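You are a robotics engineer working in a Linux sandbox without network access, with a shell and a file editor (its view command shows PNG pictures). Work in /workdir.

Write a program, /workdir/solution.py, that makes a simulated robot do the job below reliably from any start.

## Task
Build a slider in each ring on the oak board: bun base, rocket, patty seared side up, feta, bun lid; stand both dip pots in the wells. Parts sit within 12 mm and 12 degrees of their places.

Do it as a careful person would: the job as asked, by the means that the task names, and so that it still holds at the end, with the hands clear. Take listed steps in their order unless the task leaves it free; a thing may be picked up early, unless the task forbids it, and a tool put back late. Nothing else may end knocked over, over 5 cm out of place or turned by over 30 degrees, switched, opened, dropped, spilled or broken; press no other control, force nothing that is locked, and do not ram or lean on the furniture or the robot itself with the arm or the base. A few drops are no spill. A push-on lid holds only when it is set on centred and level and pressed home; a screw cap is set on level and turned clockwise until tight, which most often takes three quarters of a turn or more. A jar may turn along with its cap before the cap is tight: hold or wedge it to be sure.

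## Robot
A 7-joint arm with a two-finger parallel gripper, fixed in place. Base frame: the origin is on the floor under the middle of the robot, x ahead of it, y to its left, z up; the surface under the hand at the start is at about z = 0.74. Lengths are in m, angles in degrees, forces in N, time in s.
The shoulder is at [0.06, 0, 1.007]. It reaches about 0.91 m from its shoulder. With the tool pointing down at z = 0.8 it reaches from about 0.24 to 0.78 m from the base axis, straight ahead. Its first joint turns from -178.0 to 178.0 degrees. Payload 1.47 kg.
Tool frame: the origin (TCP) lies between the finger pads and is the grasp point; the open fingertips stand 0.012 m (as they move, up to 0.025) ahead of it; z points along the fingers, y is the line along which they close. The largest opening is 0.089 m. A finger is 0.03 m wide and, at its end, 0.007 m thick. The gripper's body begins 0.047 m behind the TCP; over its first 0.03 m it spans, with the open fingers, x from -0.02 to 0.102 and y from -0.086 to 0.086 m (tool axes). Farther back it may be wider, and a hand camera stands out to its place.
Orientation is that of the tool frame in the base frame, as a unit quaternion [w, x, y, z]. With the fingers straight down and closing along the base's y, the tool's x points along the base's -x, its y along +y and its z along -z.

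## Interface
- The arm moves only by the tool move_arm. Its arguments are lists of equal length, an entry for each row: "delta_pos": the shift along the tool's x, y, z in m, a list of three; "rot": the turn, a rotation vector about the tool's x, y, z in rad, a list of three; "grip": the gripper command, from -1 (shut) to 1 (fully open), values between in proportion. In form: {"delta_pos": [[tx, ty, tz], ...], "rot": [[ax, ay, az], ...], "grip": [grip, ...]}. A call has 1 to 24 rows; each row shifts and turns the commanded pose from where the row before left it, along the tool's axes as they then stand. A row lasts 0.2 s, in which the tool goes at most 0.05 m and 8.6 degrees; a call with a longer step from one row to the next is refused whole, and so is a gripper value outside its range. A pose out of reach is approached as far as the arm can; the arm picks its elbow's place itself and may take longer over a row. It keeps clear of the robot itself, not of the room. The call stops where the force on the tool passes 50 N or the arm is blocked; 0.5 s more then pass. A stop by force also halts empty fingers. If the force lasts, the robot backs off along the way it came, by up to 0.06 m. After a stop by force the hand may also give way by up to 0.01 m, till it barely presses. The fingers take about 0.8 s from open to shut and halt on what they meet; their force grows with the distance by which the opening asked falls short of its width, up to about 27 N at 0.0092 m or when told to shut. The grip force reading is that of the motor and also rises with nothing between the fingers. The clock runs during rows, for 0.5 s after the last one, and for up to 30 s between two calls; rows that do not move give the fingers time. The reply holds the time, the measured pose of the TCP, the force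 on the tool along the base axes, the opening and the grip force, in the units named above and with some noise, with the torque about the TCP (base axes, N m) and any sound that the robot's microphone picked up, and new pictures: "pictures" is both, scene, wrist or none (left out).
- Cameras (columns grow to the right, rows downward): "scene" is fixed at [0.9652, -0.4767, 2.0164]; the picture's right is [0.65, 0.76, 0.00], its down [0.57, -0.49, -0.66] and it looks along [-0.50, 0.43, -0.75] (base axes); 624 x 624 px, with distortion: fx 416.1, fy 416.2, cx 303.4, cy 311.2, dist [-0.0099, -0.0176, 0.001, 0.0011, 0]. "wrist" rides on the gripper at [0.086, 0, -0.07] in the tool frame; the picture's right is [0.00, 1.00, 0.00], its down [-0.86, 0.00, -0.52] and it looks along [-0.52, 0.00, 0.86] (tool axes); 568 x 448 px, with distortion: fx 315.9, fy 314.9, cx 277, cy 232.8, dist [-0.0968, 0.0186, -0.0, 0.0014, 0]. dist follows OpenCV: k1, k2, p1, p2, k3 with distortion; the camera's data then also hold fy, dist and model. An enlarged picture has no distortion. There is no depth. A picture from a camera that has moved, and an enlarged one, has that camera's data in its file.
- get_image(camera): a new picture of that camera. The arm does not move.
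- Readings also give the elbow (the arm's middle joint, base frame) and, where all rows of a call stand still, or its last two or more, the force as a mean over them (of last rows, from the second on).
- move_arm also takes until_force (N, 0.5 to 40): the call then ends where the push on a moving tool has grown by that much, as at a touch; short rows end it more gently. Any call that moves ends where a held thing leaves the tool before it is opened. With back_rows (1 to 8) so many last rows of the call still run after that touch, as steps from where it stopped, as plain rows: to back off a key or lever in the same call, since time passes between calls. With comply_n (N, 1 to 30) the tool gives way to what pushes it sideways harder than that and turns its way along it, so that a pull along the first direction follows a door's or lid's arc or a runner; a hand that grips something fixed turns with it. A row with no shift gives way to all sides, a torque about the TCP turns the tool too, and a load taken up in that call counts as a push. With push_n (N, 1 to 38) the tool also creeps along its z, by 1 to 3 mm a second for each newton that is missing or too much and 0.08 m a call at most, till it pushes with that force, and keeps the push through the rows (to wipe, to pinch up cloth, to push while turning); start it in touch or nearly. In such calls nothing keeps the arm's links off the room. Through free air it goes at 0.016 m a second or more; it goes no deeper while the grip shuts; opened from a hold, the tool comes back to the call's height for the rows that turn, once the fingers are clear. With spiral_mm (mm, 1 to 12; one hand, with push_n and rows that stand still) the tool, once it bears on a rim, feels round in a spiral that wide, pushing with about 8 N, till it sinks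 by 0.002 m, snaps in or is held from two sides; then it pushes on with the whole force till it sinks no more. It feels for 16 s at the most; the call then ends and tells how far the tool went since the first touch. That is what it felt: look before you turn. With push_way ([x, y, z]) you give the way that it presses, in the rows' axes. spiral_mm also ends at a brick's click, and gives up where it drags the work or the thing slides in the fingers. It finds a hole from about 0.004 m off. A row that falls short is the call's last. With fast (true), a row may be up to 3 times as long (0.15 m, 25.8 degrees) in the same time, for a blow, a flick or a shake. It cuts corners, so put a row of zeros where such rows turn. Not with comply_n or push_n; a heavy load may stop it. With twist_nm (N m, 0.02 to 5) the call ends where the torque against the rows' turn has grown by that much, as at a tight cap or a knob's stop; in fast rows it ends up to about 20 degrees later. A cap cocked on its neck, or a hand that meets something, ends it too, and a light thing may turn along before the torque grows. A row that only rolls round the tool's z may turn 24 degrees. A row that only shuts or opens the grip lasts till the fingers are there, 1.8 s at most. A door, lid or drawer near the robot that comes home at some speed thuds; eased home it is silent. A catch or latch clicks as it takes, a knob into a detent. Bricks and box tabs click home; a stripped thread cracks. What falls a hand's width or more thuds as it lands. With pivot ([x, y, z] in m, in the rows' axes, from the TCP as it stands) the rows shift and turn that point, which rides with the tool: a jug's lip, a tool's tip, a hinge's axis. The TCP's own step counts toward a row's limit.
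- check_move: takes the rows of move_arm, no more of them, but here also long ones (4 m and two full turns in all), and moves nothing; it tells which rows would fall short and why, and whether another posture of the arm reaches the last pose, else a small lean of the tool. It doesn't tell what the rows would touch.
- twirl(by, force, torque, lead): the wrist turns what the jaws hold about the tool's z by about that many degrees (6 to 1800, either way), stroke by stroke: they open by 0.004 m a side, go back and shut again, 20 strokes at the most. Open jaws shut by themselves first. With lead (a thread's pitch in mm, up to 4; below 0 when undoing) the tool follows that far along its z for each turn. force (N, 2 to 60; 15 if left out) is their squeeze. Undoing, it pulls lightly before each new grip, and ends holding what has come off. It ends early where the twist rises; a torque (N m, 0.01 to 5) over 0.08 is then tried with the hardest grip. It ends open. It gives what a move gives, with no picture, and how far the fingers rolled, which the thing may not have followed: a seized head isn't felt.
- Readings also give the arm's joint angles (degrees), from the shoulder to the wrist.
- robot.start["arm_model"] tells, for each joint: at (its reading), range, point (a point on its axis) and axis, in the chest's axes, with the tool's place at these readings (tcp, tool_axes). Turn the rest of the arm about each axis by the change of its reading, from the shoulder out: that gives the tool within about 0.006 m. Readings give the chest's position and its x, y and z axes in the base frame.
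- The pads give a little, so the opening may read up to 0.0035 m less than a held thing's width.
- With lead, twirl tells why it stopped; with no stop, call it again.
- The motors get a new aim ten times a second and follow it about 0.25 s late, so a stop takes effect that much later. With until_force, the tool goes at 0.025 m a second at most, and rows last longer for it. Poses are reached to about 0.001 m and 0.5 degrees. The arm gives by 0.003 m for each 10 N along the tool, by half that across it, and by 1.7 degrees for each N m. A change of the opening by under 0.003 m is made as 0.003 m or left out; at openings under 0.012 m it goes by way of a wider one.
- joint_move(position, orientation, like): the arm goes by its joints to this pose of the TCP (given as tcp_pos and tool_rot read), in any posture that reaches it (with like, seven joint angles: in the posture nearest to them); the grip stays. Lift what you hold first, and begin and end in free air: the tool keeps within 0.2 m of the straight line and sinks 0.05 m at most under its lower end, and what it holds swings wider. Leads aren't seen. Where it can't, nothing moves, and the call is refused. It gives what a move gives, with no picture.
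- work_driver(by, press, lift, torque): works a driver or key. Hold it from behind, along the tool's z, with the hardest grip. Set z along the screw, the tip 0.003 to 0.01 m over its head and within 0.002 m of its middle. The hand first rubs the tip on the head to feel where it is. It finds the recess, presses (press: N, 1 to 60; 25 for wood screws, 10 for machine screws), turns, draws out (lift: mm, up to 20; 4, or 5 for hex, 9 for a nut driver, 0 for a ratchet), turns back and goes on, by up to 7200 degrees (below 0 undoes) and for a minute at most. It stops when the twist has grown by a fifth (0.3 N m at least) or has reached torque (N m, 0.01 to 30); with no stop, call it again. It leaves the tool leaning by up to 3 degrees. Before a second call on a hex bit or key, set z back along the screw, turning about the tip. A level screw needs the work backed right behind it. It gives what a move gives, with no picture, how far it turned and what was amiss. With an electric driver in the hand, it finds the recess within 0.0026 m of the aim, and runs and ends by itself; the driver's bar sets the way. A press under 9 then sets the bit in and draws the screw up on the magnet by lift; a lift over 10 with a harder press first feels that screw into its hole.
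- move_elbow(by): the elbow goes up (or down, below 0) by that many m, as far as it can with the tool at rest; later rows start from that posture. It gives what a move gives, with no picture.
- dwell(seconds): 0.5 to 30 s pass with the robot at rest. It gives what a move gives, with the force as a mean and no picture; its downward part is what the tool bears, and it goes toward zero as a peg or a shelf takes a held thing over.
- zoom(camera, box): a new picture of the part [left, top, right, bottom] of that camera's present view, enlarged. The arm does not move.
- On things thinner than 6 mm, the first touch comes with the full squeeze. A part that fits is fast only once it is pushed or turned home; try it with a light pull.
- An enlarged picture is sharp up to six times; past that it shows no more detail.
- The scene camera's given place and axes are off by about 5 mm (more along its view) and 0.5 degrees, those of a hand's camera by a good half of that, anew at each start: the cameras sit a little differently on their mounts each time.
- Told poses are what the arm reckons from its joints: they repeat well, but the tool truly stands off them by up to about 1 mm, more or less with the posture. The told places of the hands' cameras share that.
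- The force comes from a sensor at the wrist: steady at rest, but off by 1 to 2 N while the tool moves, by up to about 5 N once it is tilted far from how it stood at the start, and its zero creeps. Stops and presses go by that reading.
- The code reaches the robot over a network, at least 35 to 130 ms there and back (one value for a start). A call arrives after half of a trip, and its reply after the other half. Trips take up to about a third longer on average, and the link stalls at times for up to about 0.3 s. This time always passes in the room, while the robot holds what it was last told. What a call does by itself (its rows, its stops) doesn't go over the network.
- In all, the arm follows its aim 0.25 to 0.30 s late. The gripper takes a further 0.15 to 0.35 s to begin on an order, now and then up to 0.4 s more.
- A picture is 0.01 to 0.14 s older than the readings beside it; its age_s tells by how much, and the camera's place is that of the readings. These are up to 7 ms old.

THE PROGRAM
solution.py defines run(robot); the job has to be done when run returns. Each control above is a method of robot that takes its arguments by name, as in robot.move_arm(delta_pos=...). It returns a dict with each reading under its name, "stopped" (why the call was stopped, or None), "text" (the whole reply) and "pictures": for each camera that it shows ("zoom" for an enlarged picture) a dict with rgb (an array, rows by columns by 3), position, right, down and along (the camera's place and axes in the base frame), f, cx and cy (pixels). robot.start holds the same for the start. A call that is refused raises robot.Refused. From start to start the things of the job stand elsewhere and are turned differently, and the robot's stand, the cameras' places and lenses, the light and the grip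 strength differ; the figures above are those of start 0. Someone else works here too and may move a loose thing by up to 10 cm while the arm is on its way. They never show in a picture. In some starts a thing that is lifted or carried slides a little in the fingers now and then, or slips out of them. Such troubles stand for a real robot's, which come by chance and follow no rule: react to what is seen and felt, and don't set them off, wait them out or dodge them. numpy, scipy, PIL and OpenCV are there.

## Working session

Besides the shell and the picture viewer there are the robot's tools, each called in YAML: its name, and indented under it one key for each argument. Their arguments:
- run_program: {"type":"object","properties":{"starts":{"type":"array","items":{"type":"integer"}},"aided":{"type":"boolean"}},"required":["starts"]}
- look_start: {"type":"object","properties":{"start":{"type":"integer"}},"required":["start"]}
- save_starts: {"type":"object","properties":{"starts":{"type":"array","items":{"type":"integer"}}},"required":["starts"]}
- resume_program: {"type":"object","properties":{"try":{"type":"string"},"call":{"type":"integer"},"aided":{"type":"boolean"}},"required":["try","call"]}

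Start 0 reads:
time_s: 0.0
tcp_pos: [0.4081, 0.2573, 1.0408]
tool_rot: [0.001, -0.001, 1.0, 0.0]
ft_force: [0.0, 0.0, 0.0]
wrist_torque: [0.0, 0.0, 0.0]
width: 0.0889
gripper_force: 0.2
joint angles: [37.1, -9.1, -0.6, 114.6, -0.1, 74.4, -143.5]
elbow: [0.0649, 0.0028, 1.3048]
chest position: [-0.0, -0.0, 1.0069]
chest axes: [[1.0, 0.0004, 0.0], [-0.0004, 1.0, 0.0], [0.0, 0.0, 1.0]]
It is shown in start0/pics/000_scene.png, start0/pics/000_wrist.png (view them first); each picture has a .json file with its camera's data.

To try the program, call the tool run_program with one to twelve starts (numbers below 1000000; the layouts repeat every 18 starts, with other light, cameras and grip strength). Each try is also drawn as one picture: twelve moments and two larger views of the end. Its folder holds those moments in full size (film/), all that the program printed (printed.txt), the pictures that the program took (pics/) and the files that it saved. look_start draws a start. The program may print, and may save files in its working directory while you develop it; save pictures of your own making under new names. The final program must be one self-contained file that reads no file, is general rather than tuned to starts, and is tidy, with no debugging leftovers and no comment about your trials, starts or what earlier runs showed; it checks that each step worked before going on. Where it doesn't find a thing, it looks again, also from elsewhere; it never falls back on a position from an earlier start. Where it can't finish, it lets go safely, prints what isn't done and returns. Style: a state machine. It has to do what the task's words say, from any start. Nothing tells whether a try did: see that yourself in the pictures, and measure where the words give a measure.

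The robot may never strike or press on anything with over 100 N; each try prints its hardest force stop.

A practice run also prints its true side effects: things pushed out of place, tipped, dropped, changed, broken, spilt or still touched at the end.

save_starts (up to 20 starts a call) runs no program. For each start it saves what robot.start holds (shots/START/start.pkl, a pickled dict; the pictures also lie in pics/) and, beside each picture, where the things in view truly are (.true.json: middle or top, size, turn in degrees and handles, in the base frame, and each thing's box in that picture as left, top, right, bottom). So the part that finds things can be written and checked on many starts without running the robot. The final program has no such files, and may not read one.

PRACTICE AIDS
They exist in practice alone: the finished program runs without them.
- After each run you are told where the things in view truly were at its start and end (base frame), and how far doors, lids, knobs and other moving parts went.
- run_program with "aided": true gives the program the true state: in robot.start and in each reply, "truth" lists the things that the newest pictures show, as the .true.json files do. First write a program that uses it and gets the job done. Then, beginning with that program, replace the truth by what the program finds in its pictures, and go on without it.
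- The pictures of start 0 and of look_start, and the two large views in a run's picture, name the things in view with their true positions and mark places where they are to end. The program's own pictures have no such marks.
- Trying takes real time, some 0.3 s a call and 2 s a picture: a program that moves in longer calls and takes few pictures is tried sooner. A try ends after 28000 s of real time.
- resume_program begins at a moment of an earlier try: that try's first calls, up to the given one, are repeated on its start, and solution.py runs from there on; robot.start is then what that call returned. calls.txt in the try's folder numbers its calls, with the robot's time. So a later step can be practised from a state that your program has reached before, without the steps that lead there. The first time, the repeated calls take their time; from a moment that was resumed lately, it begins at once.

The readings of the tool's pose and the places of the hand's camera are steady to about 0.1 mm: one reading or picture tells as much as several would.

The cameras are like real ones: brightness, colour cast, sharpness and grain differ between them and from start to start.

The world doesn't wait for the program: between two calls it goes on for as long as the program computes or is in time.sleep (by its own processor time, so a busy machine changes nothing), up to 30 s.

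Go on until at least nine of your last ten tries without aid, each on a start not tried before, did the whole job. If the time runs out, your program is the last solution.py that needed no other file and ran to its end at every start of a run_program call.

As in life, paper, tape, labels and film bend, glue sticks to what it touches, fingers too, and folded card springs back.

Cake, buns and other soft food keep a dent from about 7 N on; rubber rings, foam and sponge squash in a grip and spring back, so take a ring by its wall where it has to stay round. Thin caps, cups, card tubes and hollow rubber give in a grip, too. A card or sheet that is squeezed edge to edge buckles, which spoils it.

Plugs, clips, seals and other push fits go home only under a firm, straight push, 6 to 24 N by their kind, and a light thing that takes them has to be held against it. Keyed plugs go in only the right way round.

```bash
cd /workdir; ls -laR . | head -50; cat start0/pics/*.json; nproc; free -g; python3 -V; pip list 2>/dev/null
```

```text
.:
total 16
drwxr-xr-x  4 agent agent 4096 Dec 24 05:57 .
drwxr-xr-x 22 root  root  4096 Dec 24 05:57 ..
drwxr-xr-x  2 agent agent 4096 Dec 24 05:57 pics
drwxr-xr-x  3 agent agent 4096 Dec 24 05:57 start0

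./pics:
total 8
drwxr-xr-x 2 agent agent 4096 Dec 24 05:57 .
drwxr-xr-x 4 agent agent 4096 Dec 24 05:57 ..

./start0:
total 12
drwxr-xr-x 3 agent agent 4096 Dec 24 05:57 .
drwxr-xr-x 4 agent agent 4096 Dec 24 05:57 ..
drwxr-xr-x 2 agent agent 4096 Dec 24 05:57 pics

./start0/pics:
total 804
drwxr-xr-x 2 agent agent   4096 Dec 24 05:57 .
drwxr-xr-x 3 agent agent   4096 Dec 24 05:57 ..
-rw-r--r-- 1 agent agent    275 Jan  1  1970 000_scene.json
-rw-r--r-- 1 agent agent 482250 Jan  1  1970 000_scene.png
-rw-r--r-- 1 agent agent    270 Jan  1  1970 000_wrist.json
-rw-r--r-- 1 agent agent 320049 Jan  1  1970 000_wrist.png
{"position": [0.9652, -0.4767, 2.0164], "right": [0.6487, 0.7611, 0.0], "down": [0.574, -0.4892, -0.6566], "along": [-0.4998, 0.4259, -0.7542], "f": 416.1, "cx": 303.4, "cy": 311.2, "fy": 416.2, "dist": [-0.0099, -0.0176, 0.001, 0.0011, 0], "model": "radial", "age_s": 0.089}{"position": [0.3209, 0.257, 1.1098], "right": [-0.0014, 1.0, 0.0008], "down": [0.8539, 0.0008, 0.5205], "along": [0.5205, 0.0013, -0.8539], "f": 315.9, "cx": 277.0, "cy": 232.8, "fy": 314.9, "dist": [-0.0968, 0.0186, -0.0, 0.0014, 0], "model": "radial", "age_s": 0.042}2
               total        used        free      shared  buff/cache   available
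Mem:               3           0           3           0           0           3
Swap:              0           0           0
Python 3.13.15
```

View /workdir/start0/pics/000_scene.png

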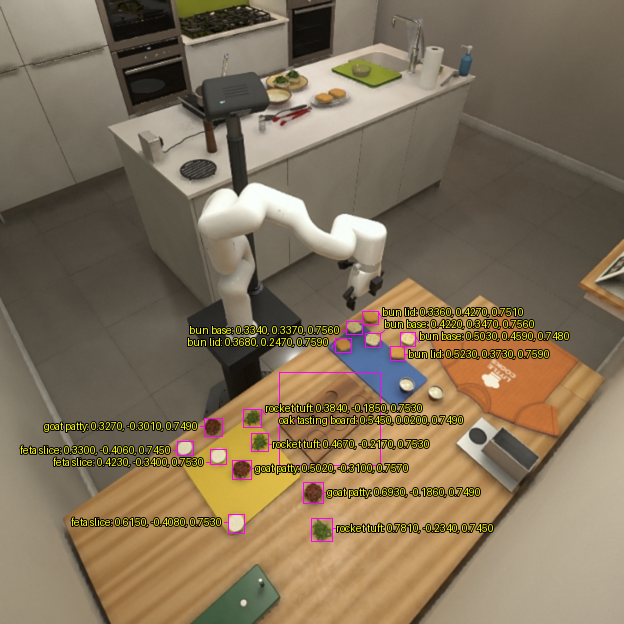

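View /workdir/start0/pics/000_wrist.png

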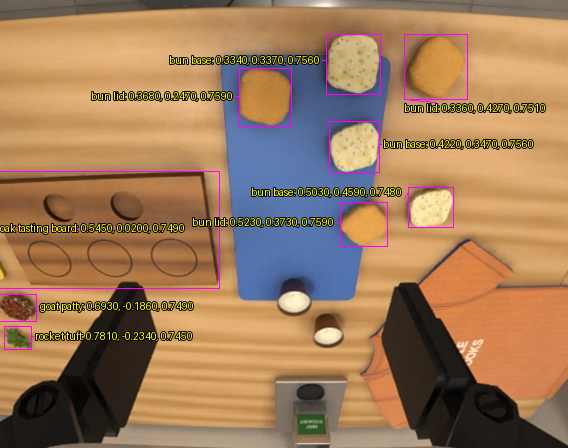

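save_starts:
  starts: [0,1,2,3,4,5,6,7,8,9,10,11,12,13,14,15,16,17]

```text
shots/0: start.pkl, pics/000_scene.true.json, pics/000_wrist.true.json
shots/1: start.pkl, pics/000_scene.true.json, pics/000_wrist.true.json
shots/2: start.pkl, pics/000_scene.true.json, pics/000_wrist.true.json
shots/3: start.pkl, pics/000_scene.true.json, pics/000_wrist.true.json
shots/4: start.pkl, pics/000_scene.true.json, pics/000_wrist.true.json
shots/5: start.pkl, pics/000_scene.true.json, pics/000_wrist.true.json
shots/6: start.pkl, pics/000_scene.true.json, pics/000_wrist.true.json
shots/7: start.pkl, pics/000_scene.true.json, pics/000_wrist.true.json
shots/8: start.pkl, pics/000_scene.true.json, pics/000_wrist.true.json
shots/9: start.pkl, pics/000_scene.true.json, pics/000_wrist.true.json
shots/10: start.pkl, pics/000_scene.true.json, pics/000_wrist.true.json
shots/11: start.pkl, pics/000_scene.true.json, pics/000_wrist.true.json
shots/12: start.pkl, pics/000_scene.true.json, pics/000_wrist.true.json
shots/13: start.pkl, pics/000_scene.true.json, pics/000_wrist.true.json
shots/14: start.pkl, pics/000_scene.true.json, pics/000_wrist.true.json
shots/15: start.pkl, pics/000_scene.true.json, pics/000_wrist.true.json
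shots/16: start.pkl, pics/000_scene.true.json, pics/000_wrist.true.json
shots/17: start.pkl, pics/000_scene.true.json, pics/000_wrist.true.json
```

```bash
cd /workdir; ls -R shots | head -30; cat shots/0/pics/*.true.json; python3 -c "
import numpy, scipy, cv2, PIL
print(numpy.__version__, scipy.__version__, cv2.__version__, PIL.__version__)
import pickle
d=pickle.load(open('shots/0/start.pkl','rb'))
for k,v in d.items():
    if k=='pictures':
        for c,p in v.items(): print(c,{a:(b if a!='rgb' else b.shape) for a,b in p.items()})
    else: print(k,v)
"; python3 -c "import sklearn" ; python3 -c "import torch"; python3 -c "import matplotlib"; which gcc g++
```

```text
shots:
0
1
10
11
12
13
14
15
16
17
2
3
4
5
6
7
8
9

shots/0:
pics
start.pkl

shots/0/pics:
000_scene.json
000_scene.png
000_scene.true.json
000_wrist.json
000_wrist.png
{"time_s": 0.0, "things": [{"name": "oak tasting board", "centre": [0.545, 0.02, 0.749], "size": [0.3, 0.17, 0.018], "yaw": -89.0, "tilt": 0, "foot_top_z": [0.74, 0.758], "box": [279, 372, 380, 465]}, {"name": "bun base", "centre": [0.334, 0.337, 0.756], "size": [0.054, 0.054, 0.016], "yaw": 170.0, "tilt": 0, "foot_top_z": [0.748, 0.764], "box": [346, 321, 362, 334]}, {"name": "bun base", "centre": [0.422, 0.347, 0.756], "size": [0.054, 0.054, 0.016], "yaw": -83.0, "tilt": 0, "foot_top_z": [0.748, 0.764], "box": [365, 333, 380, 347]}, {"name": "bun base", "centre": [0.503, 0.459, 0.748], "size": [0.054, 0.054, 0.016], "yaw": -90.0, "tilt": 0, "foot_top_z": [0.74, 0.756], "box": [400, 332, 415, 346]}, {"name": "rocket tuft", "centre": [0.384, -0.185, 0.753], "size": [0.05, 0.05, 0.01], "yaw": -33.0, "tilt": 0, "foot_top_z": [0.748, 0.758], "box": [243, 409, 261, 427]}, {"name": "rocket tuft", "centre": [0.467, -0.217, 0.753], "size": [0.05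, 0.05, 0.01], "yaw": -23.0, "tilt": 0, "foot_top_z": [0.748, 0.758], "box": [251, 433, 268, 451]}, {"name": "rocket tuft", "centre": [0.781, -0.234, 0.745], "size": [0.05, 0.05, 0.01], "yaw": -130.0, "tilt": 0, "foot_top_z": [0.74, 0.75], "box": [311, 518, 332, 541]}, {"name": "goat patty", "centre": [0.327, -0.301, 0.749], "size": [0.052, 0.052, 0.018], "yaw": -64.0, "tilt": 0, "foot_top_z": [0.74, 0.758], "box": [204, 418, 222, 436]}, {"name": "goat patty", "centre": [0.502, -0.31, 0.757], "size": [0.052, 0.052, 0.018], "yaw": -163.0, "tilt": 0, "foot_top_z": [0.748, 0.766], "box": [232, 460, 251, 479]}, {"name": "goat patty", "centre": [0.693, -0.186, 0.749], "size": [0.052, 0.052, 0.018], "yaw": 19.0, "tilt": 0, "foot_top_z": [0.74, 0.758], "box": [303, 482, 323, 503]}, {"name": "feta slice", "centre": [0.423, -0.34, 0.753], "size": [0.044, 0.044, 0.011], "yaw": 79.0, "tilt": 0, "foot_top_z": [0.748, 0.759], "box": [210, 449, 226, 464]}, {"name": "feta slice", "centre": [0.33, -0.406, 0.745], "size": [0.044, 0.044, 0.011], "yaw": 66.0, "tilt": 0, "foot_top_z": [0.74, 0.751], "box": [177, 441, 193, 455]}, {"name": "feta slice", "centre": [0.615, -0.408, 0.753], "size": [0.044, 0.044, 0.011], "yaw": 63.0, "tilt": 0, "foot_top_z": [0.748, 0.759], "box": [228, 514, 244, 533]}, {"name": "bun lid", "centre": [0.368, 0.247, 0.759], "size": [0.054, 0.054, 0.022], "yaw": 170.0, "tilt": 0, "foot_top_z": [0.748, 0.769], "box": [335, 338, 351, 352]}, {"name": "bun lid", "centre": [0.336, 0.427, 0.751], "size": [0.054, 0.054, 0.022], "yaw": -28.0, "tilt": 0, "foot_top_z": [0.74, 0.762], "box": [362, 311, 378, 324]}, {"name": "bun lid", "centre": [0.523, 0.373, 0.759], "size": [0.054, 0.054, 0.022], "yaw": -138.0, "tilt": 0, "foot_top_z": [0.748, 0.77], "box": [390, 346, 404, 360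]}]}{"time_s": 0.0, "things": [{"name": "oak tasting board", "centre": [0.545, 0.02, 0.749], "size": [0.3, 0.17, 0.018], "yaw": -89.0, "tilt": 0, "foot_top_z": [0.74, 0.758], "box": [-21, 171, 219, 288]}, {"name": "bun base", "centre": [0.334, 0.337, 0.756], "size": [0.054, 0.054, 0.016], "yaw": 170.0, "tilt": 0, "foot_top_z": [0.748, 0.764], "box": [326, 34, 380, 94]}, {"name": "bun base", "centre": [0.422, 0.347, 0.756], "size": [0.054, 0.054, 0.016], "yaw": -83.0, "tilt": 0, "foot_top_z": [0.748, 0.764], "box": [329, 121, 379, 172]}, {"name": "bun base", "centre": [0.503, 0.459, 0.748], "size": [0.054, 0.054, 0.016], "yaw": -90.0, "tilt": 0, "foot_top_z": [0.74, 0.756], "box": [408, 187, 453, 227]}, {"name": "rocket tuft", "centre": [0.384, -0.185, 0.753], "size": [0.05, 0.05, 0.01], "yaw": -33.0, "tilt": 0, "foot_top_z": [0.748, 0.758]}, {"name": "rocket tuft", "centre": [0.467, -0.217, 0.753], "size": [0.05, 0.05, 0.01], "yaw": -23.0, "tilt": 0, "foot_top_z": [0.748, 0.758]}, {"name": "rocket tuft", "centre": [0.781, -0.234, 0.745], "size": [0.05, 0.05, 0.01], "yaw": -130.0, "tilt": 0, "foot_top_z": [0.74, 0.75], "box": [4, 326, 31, 349]}, {"name": "goat patty", "centre": [0.327, -0.301, 0.749], "size": [0.052, 0.052, 0.018], "yaw": -64.0, "tilt": 0, "foot_top_z": [0.74, 0.758]}, {"name": "goat patty", "centre": [0.502, -0.31, 0.757], "size": [0.052, 0.052, 0.018], "yaw": -163.0, "tilt": 0, "foot_top_z": [0.748, 0.766]}, {"name": "goat patty", "centre": [0.693, -0.186, 0.749], "size": [0.052, 0.052, 0.018], "yaw": 19.0, "tilt": 0, "foot_top_z": [0.74, 0.758], "box": [-2, 294, 36, 321]}, {"name": "feta slice", "centre": [0.423, -0.34, 0.753], "size": [0.044, 0.044, 0.011], "yaw": 79.0, "tilt": 0, "foot_top_z": [0.748, 0.759]}, {"name": "feta slice", "centre": [0.33,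 -0.406, 0.745], "size": [0.044, 0.044, 0.011], "yaw": 66.0, "tilt": 0, "foot_top_z": [0.74, 0.751]}, {"name": "feta slice", "centre": [0.615, -0.408, 0.753], "size": [0.044, 0.044, 0.011], "yaw": 63.0, "tilt": 0, "foot_top_z": [0.748, 0.759]}, {"name": "bun lid", "centre": [0.368, 0.247, 0.759], "size": [0.054, 0.054, 0.022], "yaw": 170.0, "tilt": 0, "foot_top_z": [0.748, 0.769], "box": [239, 68, 291, 126]}, {"name": "bun lid", "centre": [0.336, 0.427, 0.751], "size": [0.054, 0.054, 0.022], "yaw": -28.0, "tilt": 0, "foot_top_z": [0.74, 0.762], "box": [404, 34, 467, 99]}, {"name": "bun lid", "centre": [0.523, 0.373, 0.759], "size": [0.054, 0.054, 0.022], "yaw": -138.0, "tilt": 0, "foot_top_z": [0.748, 0.77], "box": [340, 202, 387, 246]}]}2.3.5 1.16.1 4.12.0 12.3.0
stopped None
text time_s: 0.0
tcp_pos: [0.4081, 0.2573, 1.0408]
tool_rot: [0.001, -0.001, 1.0, 0.0]
ft_force: [0.0, 0.0, 0.0]
wrist_torque: [0.0, 0.0, 0.0]
width: 0.0889
gripper_force: 0.2
joint angles: [37.1, -9.1, -0.6, 114.6, -0.1, 74.4, -143.5]
elbow: [0.0649, 0.0028, 1.3048]
chest position: [-0.0, -0.0, 1.0069]
chest axes: [[1.0, 0.0004, 0.0], [-0.0004, 1.0, 0.0], [0.0, 0.0, 1.0]]
time_s 0.0
tcp_pos [0.4081, 0.2573, 1.0408]
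tool_rot [0.001, -0.001, 1.0, 0.0]
ft_force [0.0, 0.0, 0.0]
wrist_torque [0.0, 0.0, 0.0]
width 0.0889
gripper_force 0.2
joint angles [37.1, -9.1, -0.6, 114.6, -0.1, 74.4, -143.5]
elbow [0.0649, 0.0028, 1.3048]
chest position [-0.0, -0.0, 1.0069]
chest axes [[1.0, 0.0004, 0.0], [-0.0004, 1.0, 0.0], [0.0, 0.0, 1.0]]
scene {'position': array([ 0.9652, -0.4767,  2.0164]), 'right': array([0.6487, 0.7611, 0.    ]), 'down': array([ 0.574 , -0.4892, -0.6566]), 'along': array([-0.4998,  0.4259, -0.7542]), 'f': 416.1, 'cx': 303.4, 'cy': 311.2, 'fy': 416.2, 'dist': array([-0.0099, -0.0176,  0.001 ,  0.0011,  0.    ]), 'model': 'radial', 'age_s': 0.089, 'rgb': (624, 624, 3)}
wrist {'position': array([0.3209, 0.257 , 1.1098]), 'right': array([-1.4e-03,  1.0e+00,  8.0e-04]), 'down': array([8.539e-01, 8.000e-04, 5.205e-01]), 'along': array([ 0.5205,  0.0013, -0.8539]), 'f': 315.9, 'cx': 277.0, 'cy': 232.8, 'fy': 314.9, 'dist': array([-0.0968,  0.0186, -0.    ,  0.0014,  0.    ]), 'model': 'radial', 'age_s': 0.042, 'rgb': (448, 568, 3)}
arm_model {'at': [37.1, -9.06, -0.61, 114.62, -0.11, 74.37, -143.54], 'range': [[-175.0, 175.0], [-116.0, 118.0], [-175.0, 175.0], [-3.0, 181.0], [-175.0, 175.0], [-95.0, 178.0], [-175.0, 175.0]], 'point': [[0.06, 0.0, 0.0], [0.06, 0.0, 0.0], [0.0232, -0.0278, 0.2893], [0.0649, 0.003, 0.2976], [0.3468, 0.2116, 0.2804], [0.3468, 0.2116, 0.2804], [0.408, 0.2569, 0.1835]], 'axis': [[0.0, 0.0, 1.0], [-0.6032, 0.7976, 0.0], [-0.1256, -0.095, 0.9875], [-0.5948, 0.8039, 0.0017], [0.7742, 0.5734, -0.2682], [-0.5952, 0.8036, -0.0002], [0.0011, 0.0006, -1.0]], 'slides': [False, False, False, False, False, False, False], 'tcp': [0.4082, 0.257, 0.0337], 'tool_axes': [[-1.0, -0.0012, -0.0011], [-0.0012, 1.0, 0.0006], [0.0011, 0.0006, -1.0]]}Traceback (most recent call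 last):
  File "<string>", line 1, in <module>
    import sklearn
ModuleNotFoundError: No module named 'sklearn'
Traceback (most recent call last):
  File "<string>", line 1, in <module>
    import torch
ModuleNotFoundError: No module named 'torch'
Traceback (most recent call last):
  File "<string>", line 1, in <module>
    import matplotlib
ModuleNotFoundError: No module named 'matplotlib'
which: no gcc in (/usr/local/sbin:/usr/local/bin:/usr/sbin:/usr/bin:/sbin:/bin)
which: no g++ in (/usr/local/sbin:/usr/local/bin:/usr/sbin:/usr/bin:/sbin:/bin)
```

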